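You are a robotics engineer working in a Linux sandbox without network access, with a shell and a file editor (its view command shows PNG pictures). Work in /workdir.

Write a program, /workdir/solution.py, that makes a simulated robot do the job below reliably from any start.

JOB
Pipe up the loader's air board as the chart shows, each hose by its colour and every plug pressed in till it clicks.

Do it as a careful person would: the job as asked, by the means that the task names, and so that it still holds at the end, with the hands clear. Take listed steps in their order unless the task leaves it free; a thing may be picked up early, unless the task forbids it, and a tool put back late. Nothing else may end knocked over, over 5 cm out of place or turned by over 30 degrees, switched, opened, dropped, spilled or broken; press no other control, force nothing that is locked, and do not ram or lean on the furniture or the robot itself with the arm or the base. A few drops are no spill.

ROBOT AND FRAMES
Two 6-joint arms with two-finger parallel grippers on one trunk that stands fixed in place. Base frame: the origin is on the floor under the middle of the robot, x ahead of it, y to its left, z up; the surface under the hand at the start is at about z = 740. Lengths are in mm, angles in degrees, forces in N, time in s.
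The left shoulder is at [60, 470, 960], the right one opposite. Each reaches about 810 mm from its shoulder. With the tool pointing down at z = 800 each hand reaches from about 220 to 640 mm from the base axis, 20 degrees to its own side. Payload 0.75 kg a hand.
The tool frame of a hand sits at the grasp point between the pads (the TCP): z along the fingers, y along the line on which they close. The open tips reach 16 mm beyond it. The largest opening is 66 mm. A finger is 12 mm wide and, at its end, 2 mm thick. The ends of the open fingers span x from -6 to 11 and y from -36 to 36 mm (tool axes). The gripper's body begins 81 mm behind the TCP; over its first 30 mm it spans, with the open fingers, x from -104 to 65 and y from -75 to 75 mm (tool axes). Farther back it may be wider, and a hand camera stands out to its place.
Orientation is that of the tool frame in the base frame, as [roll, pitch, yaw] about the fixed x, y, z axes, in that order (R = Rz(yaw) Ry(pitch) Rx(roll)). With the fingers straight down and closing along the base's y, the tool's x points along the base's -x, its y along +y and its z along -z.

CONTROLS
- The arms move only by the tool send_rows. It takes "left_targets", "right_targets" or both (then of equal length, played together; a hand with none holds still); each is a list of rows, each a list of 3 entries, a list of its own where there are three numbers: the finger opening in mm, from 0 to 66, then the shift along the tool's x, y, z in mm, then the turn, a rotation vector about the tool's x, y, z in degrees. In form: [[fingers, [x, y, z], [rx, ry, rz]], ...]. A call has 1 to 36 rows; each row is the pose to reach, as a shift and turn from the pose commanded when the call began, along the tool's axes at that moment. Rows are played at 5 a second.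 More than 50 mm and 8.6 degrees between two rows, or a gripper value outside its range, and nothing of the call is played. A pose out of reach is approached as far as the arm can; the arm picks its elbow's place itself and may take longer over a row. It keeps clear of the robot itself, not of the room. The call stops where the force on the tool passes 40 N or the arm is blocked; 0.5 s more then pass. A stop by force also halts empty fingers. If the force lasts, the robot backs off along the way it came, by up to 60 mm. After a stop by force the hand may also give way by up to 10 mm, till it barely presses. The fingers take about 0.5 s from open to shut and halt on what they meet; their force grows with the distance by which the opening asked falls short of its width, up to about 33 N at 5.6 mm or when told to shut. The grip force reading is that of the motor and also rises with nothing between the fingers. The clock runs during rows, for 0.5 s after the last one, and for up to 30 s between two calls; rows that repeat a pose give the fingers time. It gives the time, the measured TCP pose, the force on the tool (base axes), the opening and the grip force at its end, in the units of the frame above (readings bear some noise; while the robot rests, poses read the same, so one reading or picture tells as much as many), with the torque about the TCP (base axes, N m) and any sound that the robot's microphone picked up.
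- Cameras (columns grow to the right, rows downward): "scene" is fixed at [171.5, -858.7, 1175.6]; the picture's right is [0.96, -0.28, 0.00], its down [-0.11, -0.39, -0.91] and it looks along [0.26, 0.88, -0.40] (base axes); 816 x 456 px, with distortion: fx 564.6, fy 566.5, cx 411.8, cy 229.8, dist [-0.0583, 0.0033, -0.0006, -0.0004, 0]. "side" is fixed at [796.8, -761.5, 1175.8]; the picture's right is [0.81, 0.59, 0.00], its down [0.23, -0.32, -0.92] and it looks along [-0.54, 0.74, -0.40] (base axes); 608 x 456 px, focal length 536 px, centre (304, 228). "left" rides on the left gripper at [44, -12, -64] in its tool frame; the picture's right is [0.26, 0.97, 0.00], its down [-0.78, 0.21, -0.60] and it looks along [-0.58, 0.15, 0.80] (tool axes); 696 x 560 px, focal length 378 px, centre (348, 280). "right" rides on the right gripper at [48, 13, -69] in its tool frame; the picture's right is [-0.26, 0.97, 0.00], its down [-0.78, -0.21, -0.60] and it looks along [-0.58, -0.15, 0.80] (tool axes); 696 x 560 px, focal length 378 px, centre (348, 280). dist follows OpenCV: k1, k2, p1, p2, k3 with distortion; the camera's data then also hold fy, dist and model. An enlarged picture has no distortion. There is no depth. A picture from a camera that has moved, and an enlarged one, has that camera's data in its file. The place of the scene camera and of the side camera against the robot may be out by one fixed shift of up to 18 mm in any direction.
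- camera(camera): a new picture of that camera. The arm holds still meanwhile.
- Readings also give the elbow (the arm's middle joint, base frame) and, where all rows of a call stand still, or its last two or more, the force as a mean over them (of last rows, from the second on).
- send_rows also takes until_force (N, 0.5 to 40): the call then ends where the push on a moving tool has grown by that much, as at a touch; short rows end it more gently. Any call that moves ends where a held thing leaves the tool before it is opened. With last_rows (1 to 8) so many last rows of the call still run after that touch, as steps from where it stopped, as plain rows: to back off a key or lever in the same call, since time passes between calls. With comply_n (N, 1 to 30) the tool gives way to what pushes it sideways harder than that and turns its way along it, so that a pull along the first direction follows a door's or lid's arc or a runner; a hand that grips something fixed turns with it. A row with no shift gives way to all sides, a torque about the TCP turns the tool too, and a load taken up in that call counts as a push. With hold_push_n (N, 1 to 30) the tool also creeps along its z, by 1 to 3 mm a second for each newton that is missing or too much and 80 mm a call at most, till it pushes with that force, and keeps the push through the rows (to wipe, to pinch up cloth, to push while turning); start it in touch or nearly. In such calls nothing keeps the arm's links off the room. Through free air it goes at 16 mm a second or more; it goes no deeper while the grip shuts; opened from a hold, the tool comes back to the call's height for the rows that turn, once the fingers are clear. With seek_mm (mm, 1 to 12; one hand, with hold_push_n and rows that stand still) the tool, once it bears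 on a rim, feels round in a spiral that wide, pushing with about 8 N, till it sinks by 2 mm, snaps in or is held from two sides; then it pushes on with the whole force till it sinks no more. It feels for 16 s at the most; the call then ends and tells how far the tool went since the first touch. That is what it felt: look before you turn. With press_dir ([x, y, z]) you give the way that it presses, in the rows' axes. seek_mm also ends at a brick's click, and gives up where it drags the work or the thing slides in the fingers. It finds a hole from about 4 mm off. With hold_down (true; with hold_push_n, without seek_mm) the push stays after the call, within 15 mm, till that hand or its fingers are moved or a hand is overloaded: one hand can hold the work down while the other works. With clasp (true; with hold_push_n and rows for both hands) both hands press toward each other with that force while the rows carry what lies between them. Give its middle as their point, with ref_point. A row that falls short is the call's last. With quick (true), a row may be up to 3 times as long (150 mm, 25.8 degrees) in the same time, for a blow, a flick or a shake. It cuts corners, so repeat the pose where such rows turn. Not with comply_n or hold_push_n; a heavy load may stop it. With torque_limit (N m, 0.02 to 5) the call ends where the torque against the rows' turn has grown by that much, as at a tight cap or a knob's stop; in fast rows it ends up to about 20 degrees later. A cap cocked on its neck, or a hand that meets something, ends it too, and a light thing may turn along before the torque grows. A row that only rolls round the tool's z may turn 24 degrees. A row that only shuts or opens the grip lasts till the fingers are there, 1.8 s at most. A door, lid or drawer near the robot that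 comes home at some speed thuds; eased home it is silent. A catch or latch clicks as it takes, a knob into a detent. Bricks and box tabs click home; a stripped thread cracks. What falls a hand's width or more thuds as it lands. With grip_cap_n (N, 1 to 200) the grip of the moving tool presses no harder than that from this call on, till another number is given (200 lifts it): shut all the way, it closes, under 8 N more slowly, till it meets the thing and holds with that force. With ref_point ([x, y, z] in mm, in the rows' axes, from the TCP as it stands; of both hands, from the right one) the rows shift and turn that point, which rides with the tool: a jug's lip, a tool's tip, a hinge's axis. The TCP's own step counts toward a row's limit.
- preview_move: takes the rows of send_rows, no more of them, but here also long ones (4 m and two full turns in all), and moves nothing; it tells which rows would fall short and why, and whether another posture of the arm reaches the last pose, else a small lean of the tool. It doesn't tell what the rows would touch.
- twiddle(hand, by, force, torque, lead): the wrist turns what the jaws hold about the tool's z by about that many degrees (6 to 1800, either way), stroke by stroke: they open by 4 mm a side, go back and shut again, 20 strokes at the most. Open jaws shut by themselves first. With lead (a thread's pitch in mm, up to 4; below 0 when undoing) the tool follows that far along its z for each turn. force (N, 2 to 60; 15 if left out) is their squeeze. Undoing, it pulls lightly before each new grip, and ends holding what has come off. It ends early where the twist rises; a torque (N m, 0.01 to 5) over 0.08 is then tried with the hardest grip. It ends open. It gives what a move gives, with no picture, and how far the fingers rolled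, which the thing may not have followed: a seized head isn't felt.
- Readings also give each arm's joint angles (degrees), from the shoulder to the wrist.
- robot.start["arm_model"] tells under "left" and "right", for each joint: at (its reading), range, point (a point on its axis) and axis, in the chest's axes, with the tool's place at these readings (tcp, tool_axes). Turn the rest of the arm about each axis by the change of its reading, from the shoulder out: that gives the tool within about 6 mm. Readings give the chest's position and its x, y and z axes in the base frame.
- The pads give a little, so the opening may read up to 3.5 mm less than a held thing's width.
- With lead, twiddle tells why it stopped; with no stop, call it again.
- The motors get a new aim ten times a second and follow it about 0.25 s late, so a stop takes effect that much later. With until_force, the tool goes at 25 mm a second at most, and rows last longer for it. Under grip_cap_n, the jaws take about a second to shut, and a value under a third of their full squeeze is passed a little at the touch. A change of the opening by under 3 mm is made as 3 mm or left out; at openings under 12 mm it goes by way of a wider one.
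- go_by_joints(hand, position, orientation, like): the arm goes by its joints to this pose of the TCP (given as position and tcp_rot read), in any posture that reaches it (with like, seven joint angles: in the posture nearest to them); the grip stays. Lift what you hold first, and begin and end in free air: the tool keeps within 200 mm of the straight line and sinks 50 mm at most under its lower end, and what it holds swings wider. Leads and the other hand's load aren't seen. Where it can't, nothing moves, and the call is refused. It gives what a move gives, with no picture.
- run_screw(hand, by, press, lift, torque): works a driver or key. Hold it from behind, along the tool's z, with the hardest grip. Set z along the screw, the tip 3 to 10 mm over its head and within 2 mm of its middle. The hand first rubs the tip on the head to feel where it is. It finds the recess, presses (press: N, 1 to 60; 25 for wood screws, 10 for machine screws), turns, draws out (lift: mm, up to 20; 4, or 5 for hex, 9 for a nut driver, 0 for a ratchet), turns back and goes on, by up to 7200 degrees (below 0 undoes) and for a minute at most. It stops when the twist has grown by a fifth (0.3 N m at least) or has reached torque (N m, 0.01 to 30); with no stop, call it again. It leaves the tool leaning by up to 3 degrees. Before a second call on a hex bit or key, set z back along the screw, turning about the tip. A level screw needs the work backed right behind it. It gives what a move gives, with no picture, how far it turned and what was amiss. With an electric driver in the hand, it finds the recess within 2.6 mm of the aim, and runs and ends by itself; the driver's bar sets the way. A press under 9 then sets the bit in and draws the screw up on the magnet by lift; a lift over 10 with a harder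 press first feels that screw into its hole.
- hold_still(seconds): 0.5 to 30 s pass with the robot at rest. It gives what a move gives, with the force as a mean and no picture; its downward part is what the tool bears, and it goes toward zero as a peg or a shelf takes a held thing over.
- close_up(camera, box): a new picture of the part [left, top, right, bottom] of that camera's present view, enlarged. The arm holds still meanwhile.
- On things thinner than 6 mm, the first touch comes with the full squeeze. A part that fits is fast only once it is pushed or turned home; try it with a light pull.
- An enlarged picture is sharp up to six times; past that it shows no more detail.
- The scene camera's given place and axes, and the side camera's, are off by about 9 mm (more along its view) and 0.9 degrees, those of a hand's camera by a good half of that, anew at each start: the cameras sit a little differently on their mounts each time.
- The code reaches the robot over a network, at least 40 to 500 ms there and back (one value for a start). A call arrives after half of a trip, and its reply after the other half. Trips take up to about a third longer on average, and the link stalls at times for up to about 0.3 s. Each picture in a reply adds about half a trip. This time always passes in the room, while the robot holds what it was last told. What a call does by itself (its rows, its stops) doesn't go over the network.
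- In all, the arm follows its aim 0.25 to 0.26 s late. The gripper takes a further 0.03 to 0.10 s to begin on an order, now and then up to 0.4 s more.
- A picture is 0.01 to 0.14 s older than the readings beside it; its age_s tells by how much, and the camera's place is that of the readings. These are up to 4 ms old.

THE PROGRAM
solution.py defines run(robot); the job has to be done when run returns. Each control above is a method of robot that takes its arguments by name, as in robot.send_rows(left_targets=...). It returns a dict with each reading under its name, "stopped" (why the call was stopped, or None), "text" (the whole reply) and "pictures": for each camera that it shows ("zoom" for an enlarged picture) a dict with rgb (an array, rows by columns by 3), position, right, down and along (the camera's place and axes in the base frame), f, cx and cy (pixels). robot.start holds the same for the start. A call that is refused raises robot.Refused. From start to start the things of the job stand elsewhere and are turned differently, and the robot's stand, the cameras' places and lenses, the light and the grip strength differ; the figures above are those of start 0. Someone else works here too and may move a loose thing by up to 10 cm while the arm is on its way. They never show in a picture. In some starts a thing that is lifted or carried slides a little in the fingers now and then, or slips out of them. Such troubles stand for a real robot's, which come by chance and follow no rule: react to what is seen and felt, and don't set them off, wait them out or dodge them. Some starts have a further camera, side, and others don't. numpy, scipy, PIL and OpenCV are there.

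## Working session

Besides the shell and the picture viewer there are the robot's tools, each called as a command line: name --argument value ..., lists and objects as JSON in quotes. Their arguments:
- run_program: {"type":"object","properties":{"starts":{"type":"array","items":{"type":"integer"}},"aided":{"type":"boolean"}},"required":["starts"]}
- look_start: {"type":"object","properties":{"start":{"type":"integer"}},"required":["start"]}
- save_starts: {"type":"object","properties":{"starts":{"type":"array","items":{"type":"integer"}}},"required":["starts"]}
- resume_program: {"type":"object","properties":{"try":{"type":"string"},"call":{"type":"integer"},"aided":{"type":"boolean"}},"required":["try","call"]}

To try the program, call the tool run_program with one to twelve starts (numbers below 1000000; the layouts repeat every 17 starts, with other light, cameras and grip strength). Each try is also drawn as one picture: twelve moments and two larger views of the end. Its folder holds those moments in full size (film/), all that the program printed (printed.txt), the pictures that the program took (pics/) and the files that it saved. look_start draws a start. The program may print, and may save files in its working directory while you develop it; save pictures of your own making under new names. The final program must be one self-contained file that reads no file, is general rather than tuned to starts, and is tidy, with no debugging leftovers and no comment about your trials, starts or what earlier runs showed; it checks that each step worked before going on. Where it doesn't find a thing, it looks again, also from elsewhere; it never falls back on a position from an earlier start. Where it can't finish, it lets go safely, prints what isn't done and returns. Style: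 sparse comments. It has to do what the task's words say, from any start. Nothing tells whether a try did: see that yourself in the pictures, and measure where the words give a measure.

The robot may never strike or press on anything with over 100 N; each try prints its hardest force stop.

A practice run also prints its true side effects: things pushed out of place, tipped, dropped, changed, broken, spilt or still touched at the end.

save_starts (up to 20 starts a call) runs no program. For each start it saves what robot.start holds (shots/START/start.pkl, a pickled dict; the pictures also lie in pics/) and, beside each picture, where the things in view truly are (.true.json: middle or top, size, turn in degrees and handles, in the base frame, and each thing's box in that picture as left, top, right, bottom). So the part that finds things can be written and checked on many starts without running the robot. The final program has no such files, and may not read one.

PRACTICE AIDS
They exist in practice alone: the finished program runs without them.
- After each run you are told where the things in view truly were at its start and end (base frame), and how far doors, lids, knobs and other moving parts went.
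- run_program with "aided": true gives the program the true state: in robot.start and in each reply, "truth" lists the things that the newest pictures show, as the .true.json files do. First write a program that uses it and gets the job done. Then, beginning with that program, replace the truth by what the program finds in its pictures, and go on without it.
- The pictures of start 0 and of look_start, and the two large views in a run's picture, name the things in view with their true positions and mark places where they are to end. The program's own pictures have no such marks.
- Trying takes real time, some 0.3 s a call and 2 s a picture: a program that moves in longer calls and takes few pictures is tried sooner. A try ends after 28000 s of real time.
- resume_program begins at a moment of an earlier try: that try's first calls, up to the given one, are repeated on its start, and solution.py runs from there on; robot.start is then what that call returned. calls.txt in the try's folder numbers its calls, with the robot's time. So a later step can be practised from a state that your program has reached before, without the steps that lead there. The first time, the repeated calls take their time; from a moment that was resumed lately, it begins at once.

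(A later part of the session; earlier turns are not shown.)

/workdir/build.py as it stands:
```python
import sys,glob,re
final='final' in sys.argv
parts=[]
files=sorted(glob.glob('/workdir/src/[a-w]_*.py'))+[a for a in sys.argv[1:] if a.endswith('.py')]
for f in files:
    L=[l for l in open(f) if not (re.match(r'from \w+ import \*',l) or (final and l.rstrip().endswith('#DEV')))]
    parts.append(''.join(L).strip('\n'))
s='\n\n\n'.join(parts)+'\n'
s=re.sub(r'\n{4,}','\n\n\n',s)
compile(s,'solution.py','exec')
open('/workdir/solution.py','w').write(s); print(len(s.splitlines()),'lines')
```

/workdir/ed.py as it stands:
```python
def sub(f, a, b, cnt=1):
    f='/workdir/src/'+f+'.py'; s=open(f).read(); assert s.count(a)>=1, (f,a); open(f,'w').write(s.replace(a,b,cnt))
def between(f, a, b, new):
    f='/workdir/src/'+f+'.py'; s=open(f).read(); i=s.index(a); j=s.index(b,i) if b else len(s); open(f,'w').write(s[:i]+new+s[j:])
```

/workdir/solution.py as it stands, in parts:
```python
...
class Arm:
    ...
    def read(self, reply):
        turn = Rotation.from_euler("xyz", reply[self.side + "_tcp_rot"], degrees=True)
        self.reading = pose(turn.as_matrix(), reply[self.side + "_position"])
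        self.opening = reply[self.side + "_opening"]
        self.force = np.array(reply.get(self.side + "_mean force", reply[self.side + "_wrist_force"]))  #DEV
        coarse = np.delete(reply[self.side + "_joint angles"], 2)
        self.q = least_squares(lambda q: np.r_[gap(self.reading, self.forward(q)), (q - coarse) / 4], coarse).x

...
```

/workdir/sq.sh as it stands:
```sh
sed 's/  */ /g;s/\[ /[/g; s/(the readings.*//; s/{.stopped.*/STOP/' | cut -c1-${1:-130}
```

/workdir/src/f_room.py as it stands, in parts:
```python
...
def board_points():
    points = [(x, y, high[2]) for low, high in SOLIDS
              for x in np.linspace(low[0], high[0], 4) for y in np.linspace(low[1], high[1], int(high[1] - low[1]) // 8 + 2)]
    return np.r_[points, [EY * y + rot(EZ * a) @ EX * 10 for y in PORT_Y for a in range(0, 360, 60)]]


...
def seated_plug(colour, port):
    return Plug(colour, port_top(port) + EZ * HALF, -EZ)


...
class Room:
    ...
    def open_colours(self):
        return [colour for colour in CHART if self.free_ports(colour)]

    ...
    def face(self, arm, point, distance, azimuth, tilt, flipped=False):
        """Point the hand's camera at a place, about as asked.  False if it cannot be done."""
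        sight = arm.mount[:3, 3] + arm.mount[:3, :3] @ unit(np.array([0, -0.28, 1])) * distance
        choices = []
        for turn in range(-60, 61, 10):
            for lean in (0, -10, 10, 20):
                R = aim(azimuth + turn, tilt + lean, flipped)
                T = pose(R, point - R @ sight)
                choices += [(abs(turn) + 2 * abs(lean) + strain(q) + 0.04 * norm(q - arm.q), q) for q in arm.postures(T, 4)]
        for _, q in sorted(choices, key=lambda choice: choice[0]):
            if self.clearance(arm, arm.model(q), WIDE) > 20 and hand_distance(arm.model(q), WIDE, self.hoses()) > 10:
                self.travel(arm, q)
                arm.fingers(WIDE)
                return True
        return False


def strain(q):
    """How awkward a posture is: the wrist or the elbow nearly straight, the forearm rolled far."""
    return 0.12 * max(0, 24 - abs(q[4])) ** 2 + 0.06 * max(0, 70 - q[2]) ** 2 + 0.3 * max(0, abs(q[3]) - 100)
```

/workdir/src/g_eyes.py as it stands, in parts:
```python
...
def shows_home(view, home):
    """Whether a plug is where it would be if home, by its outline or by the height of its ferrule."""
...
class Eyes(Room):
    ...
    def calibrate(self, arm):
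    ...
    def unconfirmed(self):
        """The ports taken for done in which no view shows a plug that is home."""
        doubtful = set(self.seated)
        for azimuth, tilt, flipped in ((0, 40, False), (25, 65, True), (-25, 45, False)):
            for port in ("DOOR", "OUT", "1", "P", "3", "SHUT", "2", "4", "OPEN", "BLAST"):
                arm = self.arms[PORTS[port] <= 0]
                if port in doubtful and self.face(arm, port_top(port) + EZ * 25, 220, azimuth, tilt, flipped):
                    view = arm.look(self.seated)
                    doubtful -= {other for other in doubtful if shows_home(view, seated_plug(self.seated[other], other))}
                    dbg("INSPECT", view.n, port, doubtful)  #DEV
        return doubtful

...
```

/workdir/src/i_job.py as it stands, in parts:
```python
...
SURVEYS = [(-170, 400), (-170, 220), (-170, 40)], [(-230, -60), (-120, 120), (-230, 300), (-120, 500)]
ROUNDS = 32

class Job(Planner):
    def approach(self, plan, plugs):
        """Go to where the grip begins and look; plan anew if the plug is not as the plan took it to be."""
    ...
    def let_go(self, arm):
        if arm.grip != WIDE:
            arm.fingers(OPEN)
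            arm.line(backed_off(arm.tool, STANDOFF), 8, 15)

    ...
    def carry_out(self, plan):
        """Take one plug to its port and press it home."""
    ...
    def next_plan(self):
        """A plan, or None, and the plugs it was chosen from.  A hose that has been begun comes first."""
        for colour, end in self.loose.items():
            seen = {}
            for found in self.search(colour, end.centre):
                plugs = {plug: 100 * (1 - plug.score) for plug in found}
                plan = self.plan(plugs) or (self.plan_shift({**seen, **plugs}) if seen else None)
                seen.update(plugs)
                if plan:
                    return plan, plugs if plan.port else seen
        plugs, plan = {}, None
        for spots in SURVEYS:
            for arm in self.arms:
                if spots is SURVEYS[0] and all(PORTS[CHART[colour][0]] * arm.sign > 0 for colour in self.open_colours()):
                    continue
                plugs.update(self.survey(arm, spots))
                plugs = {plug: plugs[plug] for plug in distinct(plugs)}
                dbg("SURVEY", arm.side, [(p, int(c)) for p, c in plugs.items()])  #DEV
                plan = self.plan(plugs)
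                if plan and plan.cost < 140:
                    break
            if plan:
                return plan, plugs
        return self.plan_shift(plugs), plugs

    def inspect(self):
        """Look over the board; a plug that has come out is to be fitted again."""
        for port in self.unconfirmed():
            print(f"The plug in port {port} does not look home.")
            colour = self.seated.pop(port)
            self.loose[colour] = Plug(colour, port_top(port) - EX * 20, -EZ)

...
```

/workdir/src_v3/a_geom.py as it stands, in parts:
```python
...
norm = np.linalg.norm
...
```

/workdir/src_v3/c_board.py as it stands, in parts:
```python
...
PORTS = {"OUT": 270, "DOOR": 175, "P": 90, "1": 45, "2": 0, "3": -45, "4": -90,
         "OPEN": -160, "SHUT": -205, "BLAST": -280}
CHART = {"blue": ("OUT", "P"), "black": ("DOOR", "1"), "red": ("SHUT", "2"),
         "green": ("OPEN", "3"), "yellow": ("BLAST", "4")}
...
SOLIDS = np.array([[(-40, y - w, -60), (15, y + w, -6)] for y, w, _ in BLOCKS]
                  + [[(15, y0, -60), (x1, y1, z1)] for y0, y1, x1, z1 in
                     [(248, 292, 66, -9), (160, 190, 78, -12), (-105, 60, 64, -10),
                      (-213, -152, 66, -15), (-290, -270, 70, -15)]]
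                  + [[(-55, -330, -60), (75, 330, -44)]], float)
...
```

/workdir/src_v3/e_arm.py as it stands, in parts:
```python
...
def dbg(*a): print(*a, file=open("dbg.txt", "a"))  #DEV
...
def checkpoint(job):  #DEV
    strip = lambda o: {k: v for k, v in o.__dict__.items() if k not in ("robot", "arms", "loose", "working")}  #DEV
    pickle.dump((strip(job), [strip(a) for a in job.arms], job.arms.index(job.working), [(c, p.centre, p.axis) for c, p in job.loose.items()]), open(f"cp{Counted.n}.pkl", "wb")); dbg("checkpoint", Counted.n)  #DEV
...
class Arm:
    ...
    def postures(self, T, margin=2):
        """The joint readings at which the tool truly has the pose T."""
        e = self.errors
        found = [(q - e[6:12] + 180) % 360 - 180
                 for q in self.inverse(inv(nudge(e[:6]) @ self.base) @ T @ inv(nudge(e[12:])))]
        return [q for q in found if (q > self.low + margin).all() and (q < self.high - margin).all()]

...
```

```bash
cd /workdir && cat > clicks.py <<'E'
import glob,sys,re
for d in sorted(sum([glob.glob('/workdir/runs/%s*'%a) for a in sys.argv[1:]],[])):
    out=[]; ser=0; last=None
    for l in open(d+'/dbg.txt'):
        if l.startswith('   press'): last=l.split()[1]; fz=re.findall(r'[-\d.]+',l)[-1]
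        if l.startswith('!! no click'): ser+=1
        if l.startswith('SEATED'): out.append('*'*ser+last+'(%d)'%float(fz)); ser=0
    print(d[-11:],' '.join(out))
E
python3 clicks.py 024 025 026; awk '/port BLAST/{f=1} f&&/press|no click|SEATED|tip/{print} f&&/SEATED/{exit}' runs/026_start35/dbg.txt | sh sq.sh 100
```

```text
024_start23 23(21) 23(19) 23(23) 23(19) 23(19) 26(21) 26(22) 23(18) 23(24) 23(20)
024_start24 26(21) 26(20) 32(30) 26(22) 23(18) 26(20) 19(17) 23(20) 23(23) 23(21)
024_start25 23(22) 23(19) 19(17) 26(18) 19(18) 26(21) 19(18) 26(20) 26(24) 23(22)
024_start30 23(21) 26(22) 23(21) 26(21) 26(21) 26(21) 23(19) 19(19)
024_start31 23(21) 23(19) 19(15) 23(19) 26(23) 23(18) 23(21) 23(19) 26(26) 23(18)
024_start32 26(21) 19(14) 23(19) 23(22) 23(19) 26(21) 23(21) 23(18) 23(19) 19(16)
024_start33 23(19) 23(19) 23(19) 23(22) 23(20) 23(16) 23(21) 23(23) 23(18)
024_start34 19(16) 23(19) 26(20) 26(20) 26(19) 23(19) 29(23) 19(15) 19(20) 23(18)
025_start35 **38(25) 29(26) 23(20) 26(20) 29(24) 26(20) 26(23) 29(22) 23(22)
025_start36 23(19) 23(22) 23(19) 23(22) 26(22) 19(19) 23(20) 23(18) 23(20) 23(20)
025_start37 26(22) 19(16) 23(18) 23(20) 23(20) 23(24) 23(18) 23(20) 23(22) *20(15)
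025_start42 26(21) 23(18) 19(17) 23(21) 23(19) 19(19) 23(24) 23(21) 23(19) 23(20)
025_start47 23(21) 26(21) 26(23) 26(20) 23(22) 19(18) 29(22) 26(18) 23(20) 19(17)
025_start50 23(22) 23(21) 26(22) 26(21) 23(19) 19(17) 26(23) 26(22) 23(22) 26(20)
026_start35 23(23) 23(19) 26(26) 23(20) *20(12) 26(21) **34(22) 23(22) *12(10) *26(19)
026_start38 19(17) 26(22) 26(26) **5(11) 23(19) 26(20) 26(21) 23(20) 26(20) 23(21)
026_start39 23(19) *26(22) 23(23) 23(20) 23(21) 19(15) 23(21) 23(20) 26(27) 23(22) 23(20) 29(22)
026_start43 23(17) 23(21) 23(17) 23(19) *20(10) *20(16) 23(19) *12(9) 29(26) 23(21)
026_start44 26(26) 23(17) 26(22) 23(20) 23(19) 23(21) 23(22) 23(21) 26(25) 23(21)
026_start45 23(21) 26(22) 23(21) *26(21) 23(21) 23(19) 23(19) 26(22) 23(21) 23(20)
026_start46 23(21) *20(11) 26(29) 23(22) 23(22) 26(19) 23(16) 23(19) 23(19) 19(18)
 tip [-1.4 0.9 11.1] [-12.9 -0.6 5. ]
 tip [1.6 -1. 5.6] [-10.6 -0.1 6.3]
 tip [0.8 1.3 3. ] [3.2 0. 6. ]
 tip [0.2 -0.5 2.1] [3.3 0.5 4.2]
 tip [-0.7 1.1 -0.4] [-3.8 -0.8 6.1]
 tip [-0.1 1.2 -0.8] [-9.5 0.7 7.9]
 tip [0.3 0.4 -1.6] [-7.8 -0. 5.8]
 press 3 [1.1 0.5 25.2] [5.3 0.1 2.3]
 press 6 [1. 0.4 24.8] [7.4 -0.3 0.8]
 press 9 [0. 0.2 24.4] [10.3 3.3 2.6]
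 press 14 [0.1 -0. 23.2] [9.8 2.8 10.8]
 press 19 [-0.8 -1. 19.5] [5.1 2.8 13.6]
 press 23 [-0.6 -1.1 18.4] [-0.7 -1.6 24. ]
 press 26 [-0.5 -1.1 18. ] [-3.1 -0.5 29.4]
 press 29 [-0.6 -1. 17.6] [2.9 -1.6 30.2]
!! no click <yellow [0.3 -280.3 17.8] [5 5 -100] 0.63> [5.1 27.8 122. 120.4 32.2 -149.1]
 press 5 [1.2 0.6 18.4] [6.7 -0.1 -5.9]
 press 12 [1.1 0.4 18.3] [10.7 4.7 7.8]
 press 20 [0.7 -0.3 17.7] [16.4 5. 13.9]
 press 26 [0.4 -0.8 17.4] [16.9 3.1 18.9]
 press 30 [0.1 -0.9 17. ] [6.8 3.1 21.4]
 press 34 [0.2 -1. 16.8] [14.2 2.7 29.3]
!! no click <yellow [-1.9 -281.7 18.5] [15 12 -98] 0.62> [6.1 26.6 121.1 115.8 27.4 -143.4]
 press 5 [1.3 0.5 19.2] [-0.2 -1.8 -2.1]
 press 12 [1.5 0.9 19.2] [-2.6 -0.8 10.7]
 press 20 [1.4 0.7 19.1] [13.6 1. 14. ]
 press 28 [0.3 -0. 17.9] [11.6 3.1 16.5]
 press 34 [-1.3 -1.1 13.3] [6.8 2.3 22.2]
SEATED BLAST
```

```bash
cd /workdir && python3 build.py final && cat > lint.py <<'E'
import ast,collections,re
src=open('/workdir/solution.py').read(); t=ast.parse(src)
loads=collections.Counter(); 
for n in ast.walk(t):
    if isinstance(n,ast.Name) and isinstance(n.ctx,ast.Load): loads[n.id]+=1
    if isinstance(n,ast.Attribute) and isinstance(n.ctx,ast.Load): loads[n.attr]+=1
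defined=set(dir(__builtins__))
for n in ast.walk(t):
    if isinstance(n,(ast.FunctionDef,ast.ClassDef)):
        defined.add(n.name)
        if not loads[n.name] and n.name not in('run','__init__'): print('unused def',n.name)
    if isinstance(n,ast.Attribute) and isinstance(n.ctx,ast.Store) and not loads[n.attr]: print('unused attr',n.attr)
    if isinstance(n,ast.Name) and isinstance(n.ctx,ast.Store):
        defined.add(n.id)
        if not loads[n.id] and n.id!='_': print('unused name',n.id)
    if isinstance(n,ast.arg): defined.add(n.arg)
    if isinstance(n,ast.alias): defined.add(n.asname or n.name)
    if isinstance(n,ast.ExceptHandler): defined.add(n.name)
    if isinstance(n,ast.FunctionDef):
        L={m.id for m in ast.walk(n) if isinstance(m,ast.Name) and isinstance(m.ctx,ast.Load)}
        S={m.id for m in ast.walk(n) if isinstance(m,ast.Name) and isinstance(m.ctx,ast.Store)}|{a.arg for a in n.args.args}
        if S-L-{'_'}: print(n.name,'unused local',S-L-{'_'})
print('undefined',{n.id for n in ast.walk(t) if isinstance(n,ast.Name)}-defined)
for i,l in enumerate(src.split('\n')):
    if len(l)>120: print(i+1,len(l),l.strip()[:60])
print(re.findall(r'.*(?:dbg|DEV|pickle|open\(|truth).*',src))
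E
python3 lint.py; tail -50 solution.py
```

```text
1518 lines
overhead unused local {'self'}
lock_on unused local {'self'}
push unused local {'self'}
let_go unused local {'self'}
undefined set()
856 125 for x in np.linspace(low[0], high[0], 4) for y in np.linspac
999 124 choices += [(abs(turn) + 2 * abs(lean) + strain(q) + 0.04 * 
1119 121 doubtful -= {other for other in doubtful if shows_home(view,
1463 121 if spots is SURVEYS[0] and all(PORTS[CHART[colour][0]] * arm
[]
                    break
            if plan:
                return plan, plugs
        return self.plan_shift(plugs), plugs

    def inspect(self):
        """Look over the board; a plug that has come out is to be fitted again."""
        for port in self.unconfirmed():
            print(f"The plug in port {port} does not look home.")
            colour = self.seated.pop(port)
            self.loose[colour] = Plug(colour, port_top(port) - EX * 20, -EZ)

    def pipe_up(self):
        for arm in self.arms:
            self.calibrate(arm)
        fruitless = 0
        for _ in range(ROUNDS):
            try:
                plan, plugs = self.next_plan()
                if plan:
                    self.carry_out(self.approach(plan, plugs))
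                    self.let_go(self.working)
                else:
                    print("No loose plug is found that can be gripped.")
                    fruitless += 1
                if not plan or not self.open_colours():
                    self.inspect()
            except Failed as trouble:
                print(f"Setback: {trouble}.")
                with suppress(Failed):
                    self.let_go(self.working)
            if not self.open_colours() or fruitless == 3:
                break

    def stand_clear(self):
        with suppress(Failed):
            self.lower(self.working)
            self.let_go(self.working)
        self.park(self.working)


def run(robot):
    job = Job(robot)
    for step in job.pipe_up, job.stand_clear:
        try:
            step()
        except (Failed, robot.Refused) as trouble:
            print(f"Stopped: {trouble}.")
    for colour in job.open_colours():
        print(f"Not done: the {colour} hose is not in {' and '.join(job.free_ports(colour))}.")
```

```bash
cd /workdir && python3 - <<'E'
from ed import *
sub('f_room','''    points = [(x, y, high[2]) for low, high in SOLIDS
              for x in np.linspace(low[0], high[0], 4) for y in np.linspace(low[1], high[1], int(high[1] - low[1]) // 8 + 2)]''','''    points = [(x, y, high[2]) for low, high in SOLIDS for x in np.linspace(low[0], high[0], 4)
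              for y in np.linspace(low[1], high[1], int(high[1] - low[1]) // 8 + 2)]''')
sub('f_room','''                choices += [(abs(turn) + 2 * abs(lean) + strain(q) + 0.04 * norm(q - arm.q), q) for q in arm.postures(T, 4)]''','''                choices += [(abs(turn) + 2 * abs(lean) + strain(q) + 0.04 * norm(q - arm.q), q)
                            for q in arm.postures(T, 4)]''')
sub('g_eyes','{other for other in doubtful if shows_home(view, seated_plug(self.seated[other], other))}','{p for p in doubtful if shows_home(view, seated_plug(self.seated[p], p))}')
sub('i_job','''                if spots is SURVEYS[0] and all(PORTS[CHART[colour][0]] * arm.sign > 0 for colour in self.open_colours()):
                    continue
''','''                side_done = all(PORTS[CHART[colour][0]] * arm.sign > 0 for colour in self.open_colours())
                if side_done and spots is SURVEYS[0]:
                    continue
''')
between('i_job','    def pipe_up','    def stand_clear','''    def work_on(self):
        """Deal with the next plug.  False if none is found that can be gripped."""
        checkpoint(self)  #DEV
        plan, plugs = self.next_plan()
        if plan is None:
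            print("No loose plug is found that can be gripped.")
            dbg("!! FAILED no plan")  #DEV
            return False
        self.carry_out(self.approach(plan, plugs))
        self.let_go(self.working)
        return True

    def pipe_up(self):
        for arm in self.arms:
            if arm.fixes: continue  #DEV
            self.calibrate(arm)
        inspections = 0
        for _ in range(ROUNDS):
            try:
                if self.open_colours() and self.work_on():
                    continue
                self.inspect()
                inspections += 1
                if not self.open_colours() or inspections == INSPECTIONS:
                    break
            except Failed as trouble:
                trouble = str(trouble).replace("a move ended early (stopped in ", "")[:60]  #DEV
                print(f"Setback: {trouble}.")
                dbg("!! FAILED", trouble)  #DEV
                with suppress(Failed):
                    self.let_go(self.working)

''')
sub('i_job','ROUNDS = 32','ROUNDS, INSPECTIONS = 36, 4')
E
python3 build.py final && python3 lint.py; python3 build.py
```

```text
1525 lines
overhead unused local {'self'}
lock_on unused local {'self'}
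push unused local {'self'}
let_go unused local {'self'}
undefined set()
[]
1599 lines
```

run_program --starts '[51,52,53,54,55,56,57,58,59,64,65,66]'

```text
start 51: the program ran to its end; ended at 1020 s after 554 calls; force stops 0; side effects: none; picture: runs/027_start51/film.png
truly, at the start (base frame, mm): blue air hose middle [335.0, 99.0, 744.0]; blue hose plug middle [431.0, 144.0, 747.0], turned -92.0 degrees; blue hose plug middle [428.0, 48.0, 747.0], turned -92.0 degrees; black air hose middle [330.0, 271.0, 744.0]; black hose plug middle [426.0, 318.0, 747.0], turned -91.0 degrees; black hose plug middle [424.0, 221.0, 747.0], turned -91.0 degrees; red air hose middle [249.0, -238.0, 744.0]; red hose plug middle [291.0, -141.0, 748.0], turned -51.0 degrees; red hose plug middle [352.0, -215.0, 747.0], turned -51.0 degrees; green air hose middle [334.0, -367.0, 744.0]; green hose plug middle [430.0, -323.0, 747.0], turned -92.0 degrees; green hose plug middle [426.0, -419.0, 747.0], turned -92.0 degrees; yellow air hose middle [344.0, -117.0, 744.0]; yellow hose plug middle [430.0, -105.0, 747.0], turned -94.0 degrees; yellow hose plug middle [424.0, -200.0, 747.0], turned -94.0 degrees; hose chart middle [764.0, -160.0, 873.0], turned -91.0 degrees
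truly, at the end (base frame, mm): blue air hose middle [542.0, 127.0, 891.0]; blue hose plug middle [535.0, 40.0, 804.0], turned 55.0 degrees; blue hose plug middle [535.0, 219.0, 804.0], turned 55.0 degrees; black air hose middle [534.0, 59.0, 896.0]; black hose plug middle [535.0, -5.0, 804.0], turned 60.0 degrees; black hose plug middle [535.0, 125.0, 804.0], turned 52.0 degrees; red air hose middle [539.0, -152.0, 886.0]; red hose plug middle [535.0, -255.0, 804.0], turned 97.0 degrees; red hose plug middle [535.0, -50.0, 804.0], turned 91.0 degrees; green air hose middle [544.0, -152.0, 897.0]; green hose plug middle [535.0, -210.0, 804.0], turned 124.0 degrees; green hose plug middle [535.0, -95.0, 804.0], turned 109.0 degrees; yellow air hose middle [542.0, -246.0, 885.0]; yellow hose plug middle [535.0, -330.0, 804.0], turned 130.0 degrees; yellow hose plug middle [535.0, -140.0, 804.0], turned 136.0 degrees
open: []

start 52: the program ran to its end; ended at 1181 s after 526 calls; force stops 0; side effects: none; picture: runs/027_start52/film.png
truly, at the start (base frame, mm): blue air hose middle [301.0, 120.0, 744.0]; blue hose plug middle [394.0, 172.0, 747.0], turned -88.0 degrees; blue hose plug middle [397.0, 76.0, 747.0], turned -88.0 degrees; black air hose middle [331.0, 286.0, 744.0]; black hose plug middle [431.0, 322.0, 747.0], turned -97.0 degrees; black hose plug middle [419.0, 227.0, 747.0], turned -97.0 degrees; red air hose middle [314.0, -162.0, 744.0]; red hose plug middle [418.0, -144.0, 747.0], turned -107.0 degrees; red hose plug middle [390.0, -236.0, 747.0], turned -107.0 degrees; green air hose middle [278.0, -358.0, 744.0]; green hose plug middle [383.0, -351.0, 747.0], turned -113.0 degrees; green hose plug middle [346.0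, -439.0, 747.0], turned -113.0 degrees; yellow air hose middle [307.0, -14.0, 744.0]; yellow hose plug middle [411.0, 10.0, 747.0], turned -104.0 degrees; yellow hose plug middle [387.0, -84.0, 747.0], turned -104.0 degrees
truly, at the end (base frame, mm): blue air hose middle [541.0, 128.0, 890.0]; blue hose plug middle [535.0, 40.0, 804.0], turned 68.0 degrees; blue hose plug middle [535.0, 220.0, 804.0], turned 66.0 degrees; black air hose middle [533.0, 60.0, 896.0]; black hose plug middle [535.0, -5.0, 804.0], turned 53.0 degrees; black hose plug middle [535.0, 125.0, 804.0], turned 54.0 degrees; red air hose middle [539.0, -152.0, 886.0]; red hose plug middle [535.0, -254.0, 804.0], turned 114.0 degrees; red hose plug middle [535.0, -50.0, 804.0], turned 106.0 degrees; green air hose middle [531.0, -153.0, 897.0]; green hose plug middle [535.0, -210.0, 804.0], turned 127.0 degrees; green hose plug middle [535.0, -95.0, 804.0], turned 121.0 degrees; yellow air hose middle [545.0, -233.0, 888.0]; yellow hose plug middle [535.0, -330.0, 804.0], turned 128.0 degrees; yellow hose plug middle [535.0, -140.0, 804.0], turned 130.0 degrees
open: []

start 53: the program ran to its end; ended at 1049 s after 528 calls; force stops 0; side effects: none; picture: runs/027_start53/film.png
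truly, at the start (base frame, mm): blue air hose middle [270.0, 5.0, 744.0]; blue hose plug middle [350.0, 74.0, 747.0], turned -76.0 degrees; blue hose plug middle [373.0, -19.0, 747.0], turned -76.0 degrees; black air hose middle [321.0, 151.0, 744.0]; black hose plug middle [395.0, 226.0, 747.0], turned -72.0 degrees; black hose plug middle [425.0, 135.0, 747.0], turned -72.0 degrees; red air hose middle [281.0, -176.0, 746.0]; red hose plug middle [382.0, -142.0, 748.0], turned -97.0 degrees; red hose plug middle [366.0, -236.0, 747.0], turned -97.0 degrees; green air hose middle [308.0, -323.0, 744.0]; green hose plug middle [411.0, -299.0, 747.0], turned -103.0 degrees; green hose plug middle [389.0, -392.0, 747.0], turned -103.0 degrees; yellow air hose middle [291.0, -123.0, 744.0]; yellow hose plug middle [396.0, -101.0, 747.0], turned -105.0 degrees; yellow hose plug middle [369.0, -194.0, 747.0], turned -104.0 degrees
truly, at the end (base frame, mm): blue air hose middle [541.0, 27.0, 890.0]; blue hose plug middle [535.0, -60.0, 804.0], turned 35.0 degrees; blue hose plug middle [535.0, 119.0, 804.0], turned 53.0 degrees; black air hose middle [533.0, -40.0, 896.0]; black hose plug middle [535.0, -105.0, 804.0], turned 73.0 degrees; black hose plug middle [535.0, 25.0, 804.0], turned 52.0 degrees; red air hose middle [536.0, -251.0, 886.0]; red hose plug middle [535.0, -354.0, 804.0], turned 124.0 degrees; red hose plug middle [535.0, -150.0, 804.0], turned 117.0 degrees; green air hose middle [542.0, -251.0, 897.0]; green hose plug middle [535.0, -310.0, 804.0], turned 125.0 degrees; green hose plug middle [535.0, -195.0, 804.0], turned 115.0 degrees; yellow air hose middle [537.0, -334.0, 889.0]; yellow hose plug middle [535.0, -430.0, 804.0], turned 127.0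 degrees; yellow hose plug middle [535.0, -240.0, 804.0], turned 120.0 degrees
open: []

start 54: the program ran to its end; ended at 1117 s after 568 calls; force stops 0; side effects: none; picture: runs/027_start54/film.png
truly, at the start (base frame, mm): blue air hose middle [240.0, 28.0, 746.0]; blue hose plug middle [345.0, 50.0, 747.0], turned -105.0 degrees; blue hose plug middle [318.0, -44.0, 748.0], turned -106.0 degrees; black air hose middle [321.0, 299.0, 744.0]; black hose plug middle [424.0, 323.0, 747.0], turned -104.0 degrees; black hose plug middle [401.0, 230.0, 747.0], turned -103.0 degrees; red air hose middle [321.0, -92.0, 751.0]; red hose plug middle [420.0, -63.0, 747.0], turned -100.0 degrees; red hose plug middle [404.0, -158.0, 748.0], turned -100.0 degrees; green air hose middle [271.0, -239.0, 744.0]; green hose plug middle [367.0, -194.0, 747.0], turned -91.0 degrees; green hose plug middle [365.0, -290.0, 747.0], turned -91.0 degrees; yellow air hose middle [295.0, -71.0, 744.0]; yellow hose plug middle [390.0, -23.0, 747.0], turned -91.0 degrees; yellow hose plug middle [389.0, -119.0, 747.0], turned -90.0 degrees
truly, at the end (base frame, mm): blue air hose middle [537.0, 131.0, 887.0]; blue hose plug middle [535.0, 219.0, 804.0], turned 117.0 degrees; blue hose plug middle [535.0, 41.0, 804.0], turned 118.0 degrees; black air hose middle [536.0, 60.0, 896.0]; black hose plug middle [534.0, -4.0, 804.0], turned 57.0 degrees; black hose plug middle [535.0, 125.0, 804.0], turned 43.0 degrees; red air hose middle [539.0, -152.0, 885.0]; red hose plug middle [535.0, -254.0, 804.0], turned 121.0 degrees; red hose plug middle [535.0, -50.0, 804.0], turned 118.0 degrees; green air hose middle [533.0, -129.0, 874.0]; green hose plug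 middle [535.0, -96.0, 804.0], turned 129.0 degrees; green hose plug middle [535.0, -209.0, 804.0], turned 101.0 degrees; yellow air hose middle [534.0, -233.0, 889.0]; yellow hose plug middle [535.0, -330.0, 804.0], turned 134.0 degrees; yellow hose plug middle [535.0, -140.0, 804.0], turned 108.0 degrees
open: []

start 55: the program ran to its end; ended at 1030 s after 537 calls; force stops 0; side effects: none; picture: runs/027_start55/film.png
truly, at the start (base frame, mm): blue air hose middle [343.0, 147.0, 747.0]; blue hose plug middle [437.0, 98.0, 748.0], turned -145.0 degrees; blue hose plug middle [358.0, 42.0, 747.0], turned -145.0 degrees; black air hose middle [359.0, 160.0, 744.0]; black hose plug middle [421.0, 246.0, 747.0], turned -62.0 degrees; black hose plug middle [465.0, 160.0, 747.0], turned -62.0 degrees; red air hose middle [304.0, -246.0, 744.0]; red hose plug middle [384.0, -176.0, 747.0], turned -76.0 degrees; red hose plug middle [407.0, -269.0, 747.0], turned -76.0 degrees; green air hose middle [334.0, -447.0, 744.0]; green hose plug middle [433.0, -410.0, 747.0], turned -96.0 degrees; green hose plug middle [422.0, -505.0, 747.0], turned -96.0 degrees; yellow air hose middle [385.0, -86.0, 744.0]; yellow hose plug middle [484.0, -51.0, 747.0], turned -98.0 degrees; yellow hose plug middle [472.0, -146.0, 747.0], turned -98.0 degrees
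truly, at the end (base frame, mm): blue air hose middle [590.0, 78.0, 891.0]; blue hose plug middle [585.0, -9.0, 804.0], turned 52.0 degrees; blue hose plug middle [585.0, 170.0, 804.0], turned 59.0 degrees; black air hose middle [582.0, 10.0, 896.0]; black hose plug middle [585.0, -55.0, 804.0], turned 52.0 degrees; black hose plug middle [585.0, 75.0, 804.0], turned 55.0 degrees; red air hose middle [583.0, -201.0, 886.0]; red hose plug middle [585.0, -305.0, 804.0], turned 125.0 degrees; red hose plug middle [585.0, -100.0, 804.0], turned 120.0 degrees; green air hose middle [588.0, -202.0, 897.0]; green hose plug middle [585.0, -260.0, 804.0], turned 120.0 degrees; green hose plug middle [585.0, -145.0, 804.0], turned 124.0 degrees; yellow air hose middle [594.0, -283.0, 888.0]; yellow hose plug middle [585.0, -380.0, 804.0], turned 128.0 degrees; yellow hose plug middle [585.0, -190.0, 804.0], turned 123.0 degrees
open: []

start 56: the program ran to its end; ended at 1065 s after 535 calls; force stops 0; side effects: none; picture: runs/027_start56/film.png
truly, at the start (base frame, mm): blue air hose middle [294.0, 75.0, 744.0]; blue hose plug middle [400.0, 83.0, 747.0], turned -112.0 degrees; blue hose plug middle [363.0, -6.0, 747.0], turned -112.0 degrees; black air hose middle [370.0, 138.0, 744.0]; black hose plug middle [445.0, 187.0, 747.0], turned -71.0 degrees; black hose plug middle [477.0, 96.0, 747.0], turned -71.0 degrees; red air hose middle [321.0, -283.0, 748.0]; red hose plug middle [373.0, -197.0, 747.0], turned -58.0 degrees; red hose plug middle [419.0, -254.0, 748.0], turned -47.0 degrees; green air hose middle [311.0, -342.0, 744.0]; green hose plug middle [417.0, -348.0, 747.0], turned -120.0 degrees; green hose plug middle [369.0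, -431.0, 747.0], turned -120.0 degrees; yellow air hose middle [346.0, -76.0, 744.0]; yellow hose plug middle [447.0, -43.0, 747.0], turned -99.0 degrees; yellow hose plug middle [432.0, -138.0, 747.0], turned -99.0 degrees
truly, at the end (base frame, mm): blue air hose middle [588.0, 78.0, 891.0]; blue hose plug middle [585.0, -10.0, 804.0], turned 51.0 degrees; blue hose plug middle [585.0, 170.0, 804.0], turned 48.0 degrees; black air hose middle [574.0, -11.0, 890.0]; black hose plug middle [585.0, -55.0, 804.0], turned 46.0 degrees; black hose plug middle [585.0, 75.0, 804.0], turned 50.0 degrees; red air hose middle [583.0, -201.0, 886.0]; red hose plug middle [585.0, -304.0, 804.0], turned 139.0 degrees; red hose plug middle [585.0, -100.0, 804.0], turned 131.0 degrees; green air hose middle [587.0, -202.0, 897.0]; green hose plug middle [585.0, -260.0, 804.0], turned 122.0 degrees; green hose plug middle [585.0, -145.0, 803.0], turned 125.0 degrees; yellow air hose middle [594.0, -283.0, 888.0]; yellow hose plug middle [585.0, -380.0, 804.0], turned 128.0 degrees; yellow hose plug middle [585.0, -190.0, 804.0], turned 124.0 degrees
open: []

start 57: the program ran to its end; ended at 1083 s after 554 calls; force stops 0; side effects: none; picture: runs/027_start57/film.png
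truly, at the start (base frame, mm): blue air hose middle [258.0, 136.0, 744.0]; blue hose plug middle [361.0, 161.0, 747.0], turned -103.0 degrees; blue hose plug middle [339.0, 67.0, 747.0], turned -103.0 degrees; black air hose middle [378.0, 345.0, 744.0]; black hose plug middle [484.0, 334.0, 747.0], turned -123.0 degrees; black hose plug middle [432.0, 253.0, 747.0], turned -123.0 degrees; red air hose middle [238.0, -201.0, 744.0]; red hose plug middle [317.0, -131.0, 747.0], turned -75.0 degrees; red hose plug middle [342.0, -223.0, 747.0], turned -75.0 degrees; green air hose middle [324.0, -398.0, 744.0]; green hose plug middle [427.0, -372.0, 747.0], turned -103.0 degrees; green hose plug middle [406.0, -466.0, 747.0], turned -102.0 degrees; yellow air hose middle [307.0, -87.0, 747.0]; yellow hose plug middle [408.0, -43.0, 747.0], turned -102.0 degrees; yellow hose plug middle [389.0, -137.0, 747.0], turned -101.0 degrees
truly, at the end (base frame, mm): blue air hose middle [535.0, 132.0, 887.0]; blue hose plug middle [535.0, 219.0, 804.0], turned 128.0 degrees; blue hose plug middle [535.0, 40.0, 804.0], turned 121.0 degrees; black air hose middle [538.0, 59.0, 896.0]; black hose plug middle [535.0, -5.0, 804.0], turned 76.0 degrees; black hose plug middle [535.0, 125.0, 804.0], turned 38.0 degrees; red air hose middle [530.0, -152.0, 886.0]; red hose plug middle [535.0, -254.0, 804.0], turned 115.0 degrees; red hose plug middle [535.0, -50.0, 804.0], turned 115.0 degrees; green air hose middle [539.0, -151.0, 897.0]; green hose plug middle [535.0, -210.0, 804.0], turned 128.0 degrees; green hose plug middle [535.0, -95.0, 804.0], turned 130.0 degrees; yellow air hose middle [535.0, -225.0, 886.0]; yellow hose plug middle [535.0, -330.0, 804.0], turned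 117.0 degrees; yellow hose plug middle [535.0, -140.0, 804.0], turned 115.0 degrees
open: []

start 58: the program ran to its end; ended at 1216 s after 546 calls; force stops 0; side effects: none; picture: runs/027_start58/film.png
truly, at the start (base frame, mm): blue air hose middle [305.0, 213.0, 744.0]; blue hose plug middle [411.0, 215.0, 747.0], turned -116.0 degrees; blue hose plug middle [369.0, 128.0, 747.0], turned -116.0 degrees; black air hose middle [357.0, 424.0, 744.0]; black hose plug middle [462.0, 422.0, 747.0], turned -118.0 degrees; black hose plug middle [418.0, 338.0, 747.0], turned -118.0 degrees; red air hose middle [279.0, -99.0, 744.0]; red hose plug middle [385.0, -94.0, 747.0], turned -114.0 degrees; red hose plug middle [346.0, -181.0, 747.0], turned -114.0 degrees; green air hose middle [248.0, -233.0, 744.0]; green hose plug middle [353.0, -243.0, 747.0], turned -122.0 degrees; green hose plug middle [303.0, -324.0, 747.0], turned -122.0 degrees; yellow air hose middle [321.0, 18.0, 744.0]; yellow hose plug middle [407.0, 80.0, 747.0], turned -81.0 degrees; yellow hose plug middle [422.0, -15.0, 747.0], turned -81.0 degrees
truly, at the end (base frame, mm): blue air hose middle [539.0, 178.0, 891.0]; blue hose plug middle [535.0, 90.0, 804.0], turned 72.0 degrees; blue hose plug middle [535.0, 269.0, 804.0], turned 66.0 degrees; black air hose middle [537.0, 109.0, 896.0]; black hose plug middle [535.0, 45.0, 804.0], turned 49.0 degrees; black hose plug middle [535.0, 175.0, 804.0], turned 57.0 degrees; red air hose middle [538.0, -101.0, 887.0]; red hose plug middle [535.0, -204.0, 804.0], turned 130.0 degrees; red hose plug middle [535.0, -1.0, 804.0], turned 117.0 degrees; green air hose middle [533.0, -102.0, 897.0]; green hose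 plug middle [535.0, -160.0, 804.0], turned 100.0 degrees; green hose plug middle [535.0, -45.0, 804.0], turned 102.0 degrees; yellow air hose middle [545.0, -182.0, 889.0]; yellow hose plug middle [535.0, -279.0, 805.0], turned 140.0 degrees; yellow hose plug middle [535.0, -90.0, 804.0], turned 112.0 degrees
Setback: row 6 (right hand): the held thing left the tool; the comman.
open: []

start 59: the program ran to its end; ended at 1234 s after 564 calls; force stops 0; side effects: none; picture: runs/027_start59/film.png
truly, at the start (base frame, mm): blue air hose middle [255.0, 38.0, 745.0]; blue hose plug middle [353.0, 76.0, 747.0], turned -95.0 degrees; blue hose plug middle [345.0, -15.0, 748.0], turned -93.0 degrees; black air hose middle [317.0, 130.0, 744.0]; black hose plug middle [392.0, 197.0, 747.0], turned -70.0 degrees; black hose plug middle [425.0, 107.0, 747.0], turned -70.0 degrees; red air hose middle [243.0, -218.0, 744.0]; red hose plug middle [323.0, -148.0, 747.0], turned -76.0 degrees; red hose plug middle [347.0, -241.0, 747.0], turned -76.0 degrees; green air hose middle [329.0, -411.0, 744.0]; green hose plug middle [429.0, -377.0, 747.0], turned -98.0 degrees; green hose plug middle [416.0, -472.0, 747.0], turned -98.0 degrees; yellow air hose middle [342.0, -47.0, 744.0]; yellow hose plug middle [438.0, -1.0, 747.0], turned -91.0 degrees; yellow hose plug middle [436.0, -97.0, 747.0], turned -91.0 degrees
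truly, at the end (base frame, mm): blue air hose middle [540.0, 131.0, 891.0]; blue hose plug middle [535.0, 40.0, 804.0], turned 138.0 degrees; blue hose plug middle [535.0, 220.0, 804.0], turned 105.0 degrees; black air hose middle [533.0, 50.0, 896.0]; black hose plug middle [535.0, -5.0, 804.0], turned 56.0 degrees; black hose plug middle [535.0, 125.0, 804.0], turned 55.0 degrees; red air hose middle [531.0, -152.0, 886.0]; red hose plug middle [534.0, -254.0, 804.0], turned 82.0 degrees; red hose plug middle [535.0, -50.0, 804.0], turned 84.0 degrees; green air hose middle [537.0, -154.0, 897.0]; green hose plug middle [535.0, -210.0, 804.0], turned 127.0 degrees; green hose plug middle [535.0, -95.0, 804.0], turned 122.0 degrees; yellow air hose middle [544.0, -232.0, 889.0]; yellow hose plug middle [535.0, -329.0, 804.0], turned 126.0 degrees; yellow hose plug middle [535.0, -140.0, 804.0], turned 114.0 degrees
open: []

start 64: the program ran to its end; ended at 1069 s after 521 calls; force stops 0; side effects: none; picture: runs/027_start64/film.png
truly, at the start (base frame, mm): blue air hose middle [301.0, 6.0, 744.0]; blue hose plug middle [388.0, 67.0, 747.0], turned -82.0 degrees; blue hose plug middle [401.0, -28.0, 747.0], turned -82.0 degrees; black air hose middle [316.0, 237.0, 744.0]; black hose plug middle [421.0, 251.0, 747.0], turned -110.0 degrees; black hose plug middle [389.0, 160.0, 747.0], turned -110.0 degrees; red air hose middle [331.0, -268.0, 744.0]; red hose plug middle [432.0, -237.0, 747.0], turned -100.0 degrees; red hose plug middle [416.0, -332.0, 747.0], turned -100.0 degrees; green air hose middle [287.0, -493.0, 744.0]; green hose plug middle [386.0, -456.0, 747.0], turned -96.0 degrees; green hose plug middle [375.0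, -551.0, 747.0], turned -96.0 degrees; yellow air hose middle [291.0, -118.0, 744.0]; yellow hose plug middle [394.0, -93.0, 747.0], turned -103.0 degrees; yellow hose plug middle [372.0, -187.0, 747.0], turned -103.0 degrees
truly, at the end (base frame, mm): blue air hose middle [537.0, 28.0, 891.0]; blue hose plug middle [534.0, -60.0, 804.0], turned 47.0 degrees; blue hose plug middle [535.0, 120.0, 804.0], turned 48.0 degrees; black air hose middle [538.0, -41.0, 896.0]; black hose plug middle [535.0, -105.0, 804.0], turned 66.0 degrees; black hose plug middle [535.0, 25.0, 804.0], turned 52.0 degrees; red air hose middle [533.0, -253.0, 886.0]; red hose plug middle [535.0, -355.0, 804.0], turned 130.0 degrees; red hose plug middle [535.0, -150.0, 804.0], turned 115.0 degrees; green air hose middle [540.0, -252.0, 897.0]; green hose plug middle [535.0, -310.0, 804.0], turned 73.0 degrees; green hose plug middle [535.0, -195.0, 804.0], turned 69.0 degrees; yellow air hose middle [542.0, -334.0, 889.0]; yellow hose plug middle [535.0, -430.0, 804.0], turned 129.0 degrees; yellow hose plug middle [535.0, -241.0, 804.0], turned 115.0 degrees
open: []

start 65: the program ran to its end; ended at 1080 s after 551 calls; force stops 0; side effects: none; picture: runs/027_start65/film.png
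truly, at the start (base frame, mm): blue air hose middle [308.0, -46.0, 746.0]; blue hose plug middle [361.0, 43.0, 747.0], turned -59.0 degrees; blue hose plug middle [415.0, -32.0, 748.0], turned -57.0 degrees; black air hose middle [278.0, 256.0, 744.0]; black hose plug middle [354.0, 330.0, 747.0], turned -73.0 degrees; black hose plug middle [383.0, 238.0, 747.0], turned -73.0 degrees; red air hose middle [304.0, -185.0, 744.0]; red hose plug middle [408.0, -169.0, 747.0], turned -108.0 degrees; red hose plug middle [378.0, -260.0, 747.0], turned -108.0 degrees; green air hose middle [333.0, -387.0, 744.0]; green hose plug middle [433.0, -351.0, 747.0], turned -97.0 degrees; green hose plug middle [421.0, -447.0, 747.0], turned -97.0 degrees; yellow air hose middle [317.0, -46.0, 746.0]; yellow hose plug middle [419.0, -9.0, 748.0], turned -96.0 degrees; yellow hose plug middle [403.0, -104.0, 747.0], turned -96.0 degrees
truly, at the end (base frame, mm): blue air hose middle [539.0, 131.0, 891.0]; blue hose plug middle [535.0, 41.0, 804.0], turned 130.0 degrees; blue hose plug middle [535.0, 219.0, 804.0], turned 103.0 degrees; black air hose middle [537.0, 60.0, 896.0]; black hose plug middle [535.0, -5.0, 804.0], turned 99.0 degrees; black hose plug middle [535.0, 125.0, 804.0], turned 102.0 degrees; red air hose middle [535.0, -151.0, 886.0]; red hose plug middle [535.0, -255.0, 804.0], turned 127.0 degrees; red hose plug middle [535.0, -50.0, 804.0], turned 121.0 degrees; green air hose middle [542.0, -151.0, 897.0]; green hose plug middle [535.0, -210.0, 804.0], turned 143.0 degrees; green hose plug middle [535.0, -95.0, 804.0], turned 113.0 degrees; yellow air hose middle [536.0, -234.0, 889.0]; yellow hose plug middle [535.0, -330.0, 804.0], turned 126.0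 degrees; yellow hose plug middle [535.0, -140.0, 804.0], turned 123.0 degrees
open: []

start 66: the program ran to its end; ended at 1223 s after 586 calls; force stops 0; side effects: none; picture: runs/027_start66/film.png
truly, at the start (base frame, mm): blue air hose middle [317.0, 91.0, 744.0]; blue hose plug middle [422.0, 104.0, 747.0], turned -110.0 degrees; blue hose plug middle [390.0, 14.0, 747.0], turned -110.0 degrees; black air hose middle [288.0, 249.0, 744.0]; black hose plug middle [393.0, 256.0, 747.0], turned -113.0 degrees; black hose plug middle [356.0, 168.0, 747.0], turned -113.0 degrees; red air hose middle [313.0, -233.0, 746.0]; red hose plug middle [411.0, -209.0, 747.0], turned -105.0 degrees; red hose plug middle [400.0, -291.0, 748.0], turned -97.0 degrees; green air hose middle [351.0, -293.0, 744.0]; green hose plug middle [456.0, -284.0, 747.0], turned -112.0 degrees; green hose plug middle [420.0, -373.0, 747.0], turned -112.0 degrees; yellow air hose middle [347.0, -57.0, 744.0]; yellow hose plug middle [453.0, -56.0, 747.0], turned -116.0 degrees; yellow hose plug middle [410.0, -142.0, 747.0], turned -116.0 degrees
truly, at the end (base frame, mm): blue air hose middle [591.0, 78.0, 891.0]; blue hose plug middle [585.0, -9.0, 804.0], turned 53.0 degrees; blue hose plug middle [585.0, 170.0, 804.0], turned 54.0 degrees; black air hose middle [583.0, 10.0, 896.0]; black hose plug middle [585.0, -55.0, 804.0], turned 58.0 degrees; black hose plug middle [585.0, 75.0, 804.0], turned 57.0 degrees; red air hose middle [583.0, -201.0, 886.0]; red hose plug middle [585.0, -304.0, 804.0], turned 130.0 degrees; red hose plug middle [585.0, -100.0, 804.0], turned 133.0 degrees; green air hose middle [587.0, -202.0, 897.0]; green hose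 plug middle [585.0, -260.0, 804.0], turned 119.0 degrees; green hose plug middle [585.0, -145.0, 804.0], turned 119.0 degrees; yellow air hose middle [594.0, -283.0, 889.0]; yellow hose plug middle [585.0, -380.0, 804.0], turned 127.0 degrees; yellow hose plug middle [585.0, -190.0, 804.0], turned 113.0 degrees
open: []
```

```bash
cd /workdir && cp -r src src_v4; python3 clicks.py 027; grep -h '^!!' runs/027_*/dbg.txt | sed 's/<.*//' | cut -c1-70 | sort | uniq -c; for r in runs/027_*; do echo -n "$(grep -c 'found+' $r/dbg.txt)/$(grep -c INSPECT $r/dbg.txt)/$(grep -c ^PLAN $r/dbg.txt) "; done; echo; grep -h 'sight' runs/027_*/dbg.txt | sed 's/> <.*//' | awk '{print $3, $NF}' | awk '$2<0.5' | sort | uniq -c | tr '\n' ';' | sh sq.sh 900
```

```text
027_start51 26(18) 23(21) 26(22) 23(21) 23(18) 23(21) 23(21) 23(18) 23(16) 23(20)
027_start52 23(18) 19(13) 26(20) 23(20) 23(24) 23(19) 23(18) 23(24) 26(22) 23(20)
027_start53 23(20) 23(20) 23(19) 26(20) 23(19) 23(20) 26(21) 23(18) 23(21) 26(21)
027_start54 *20(13) 26(22) 23(19) 26(22) 23(20) 19(18) 23(22) 26(21) 19(21) 23(17)
027_start55 23(21) 19(17) 26(24) 23(17) 23(18) 23(19) 23(20) 26(21) 26(22) 23(21)
027_start56 26(22) 23(18) 23(19) 23(20) 23(21) 26(23) 26(22) 23(19) 23(21) 23(22)
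027_start57 23(19) 23(20) 23(22) 23(22) 23(19) 23(18) 23(19) 23(19) 23(19) 26(22)
027_start58 *12(9) 26(22) 23(26) 23(19) 26(23) 23(20) 26(23) 23(20) 26(23) 23(20)
027_start59 *12(14) 23(22) 26(23) 26(19) 26(21) 23(20) 26(22) 23(20) 23(24) 23(18)
027_start64 26(20) 26(20) 23(22) 26(21) 23(22) 23(18) 26(19) 26(20) *12(11) 23(21)
027_start65 23(21) 23(19) 26(19) 23(21) 23(21) 26(20) 23(20) 23(22) 23(21) 26(20)
027_start66 26(19) 23(20) 26(20) 23(19) 23(20) 19(17) 26(21) 19(16) 23(23) 23(20)
      1 !! FAILED row 6 (right hand): the held thing left the tool; the comman
      4 !! no click 
      4 !! renew command
      1 !! retry insertion
      3 !! stop out of reach
      1 !! stop stopped in row 6 (right hand): the held thing left the tool; t
6/3/11 5/3/10 6/3/10 6/3/11 6/2/11 5/5/11 6/3/12 6/2/11 5/2/11 6/3/10 5/2/11 5/4/10 
 1 <blue 0.47; 1 <yellow 0.36;
```

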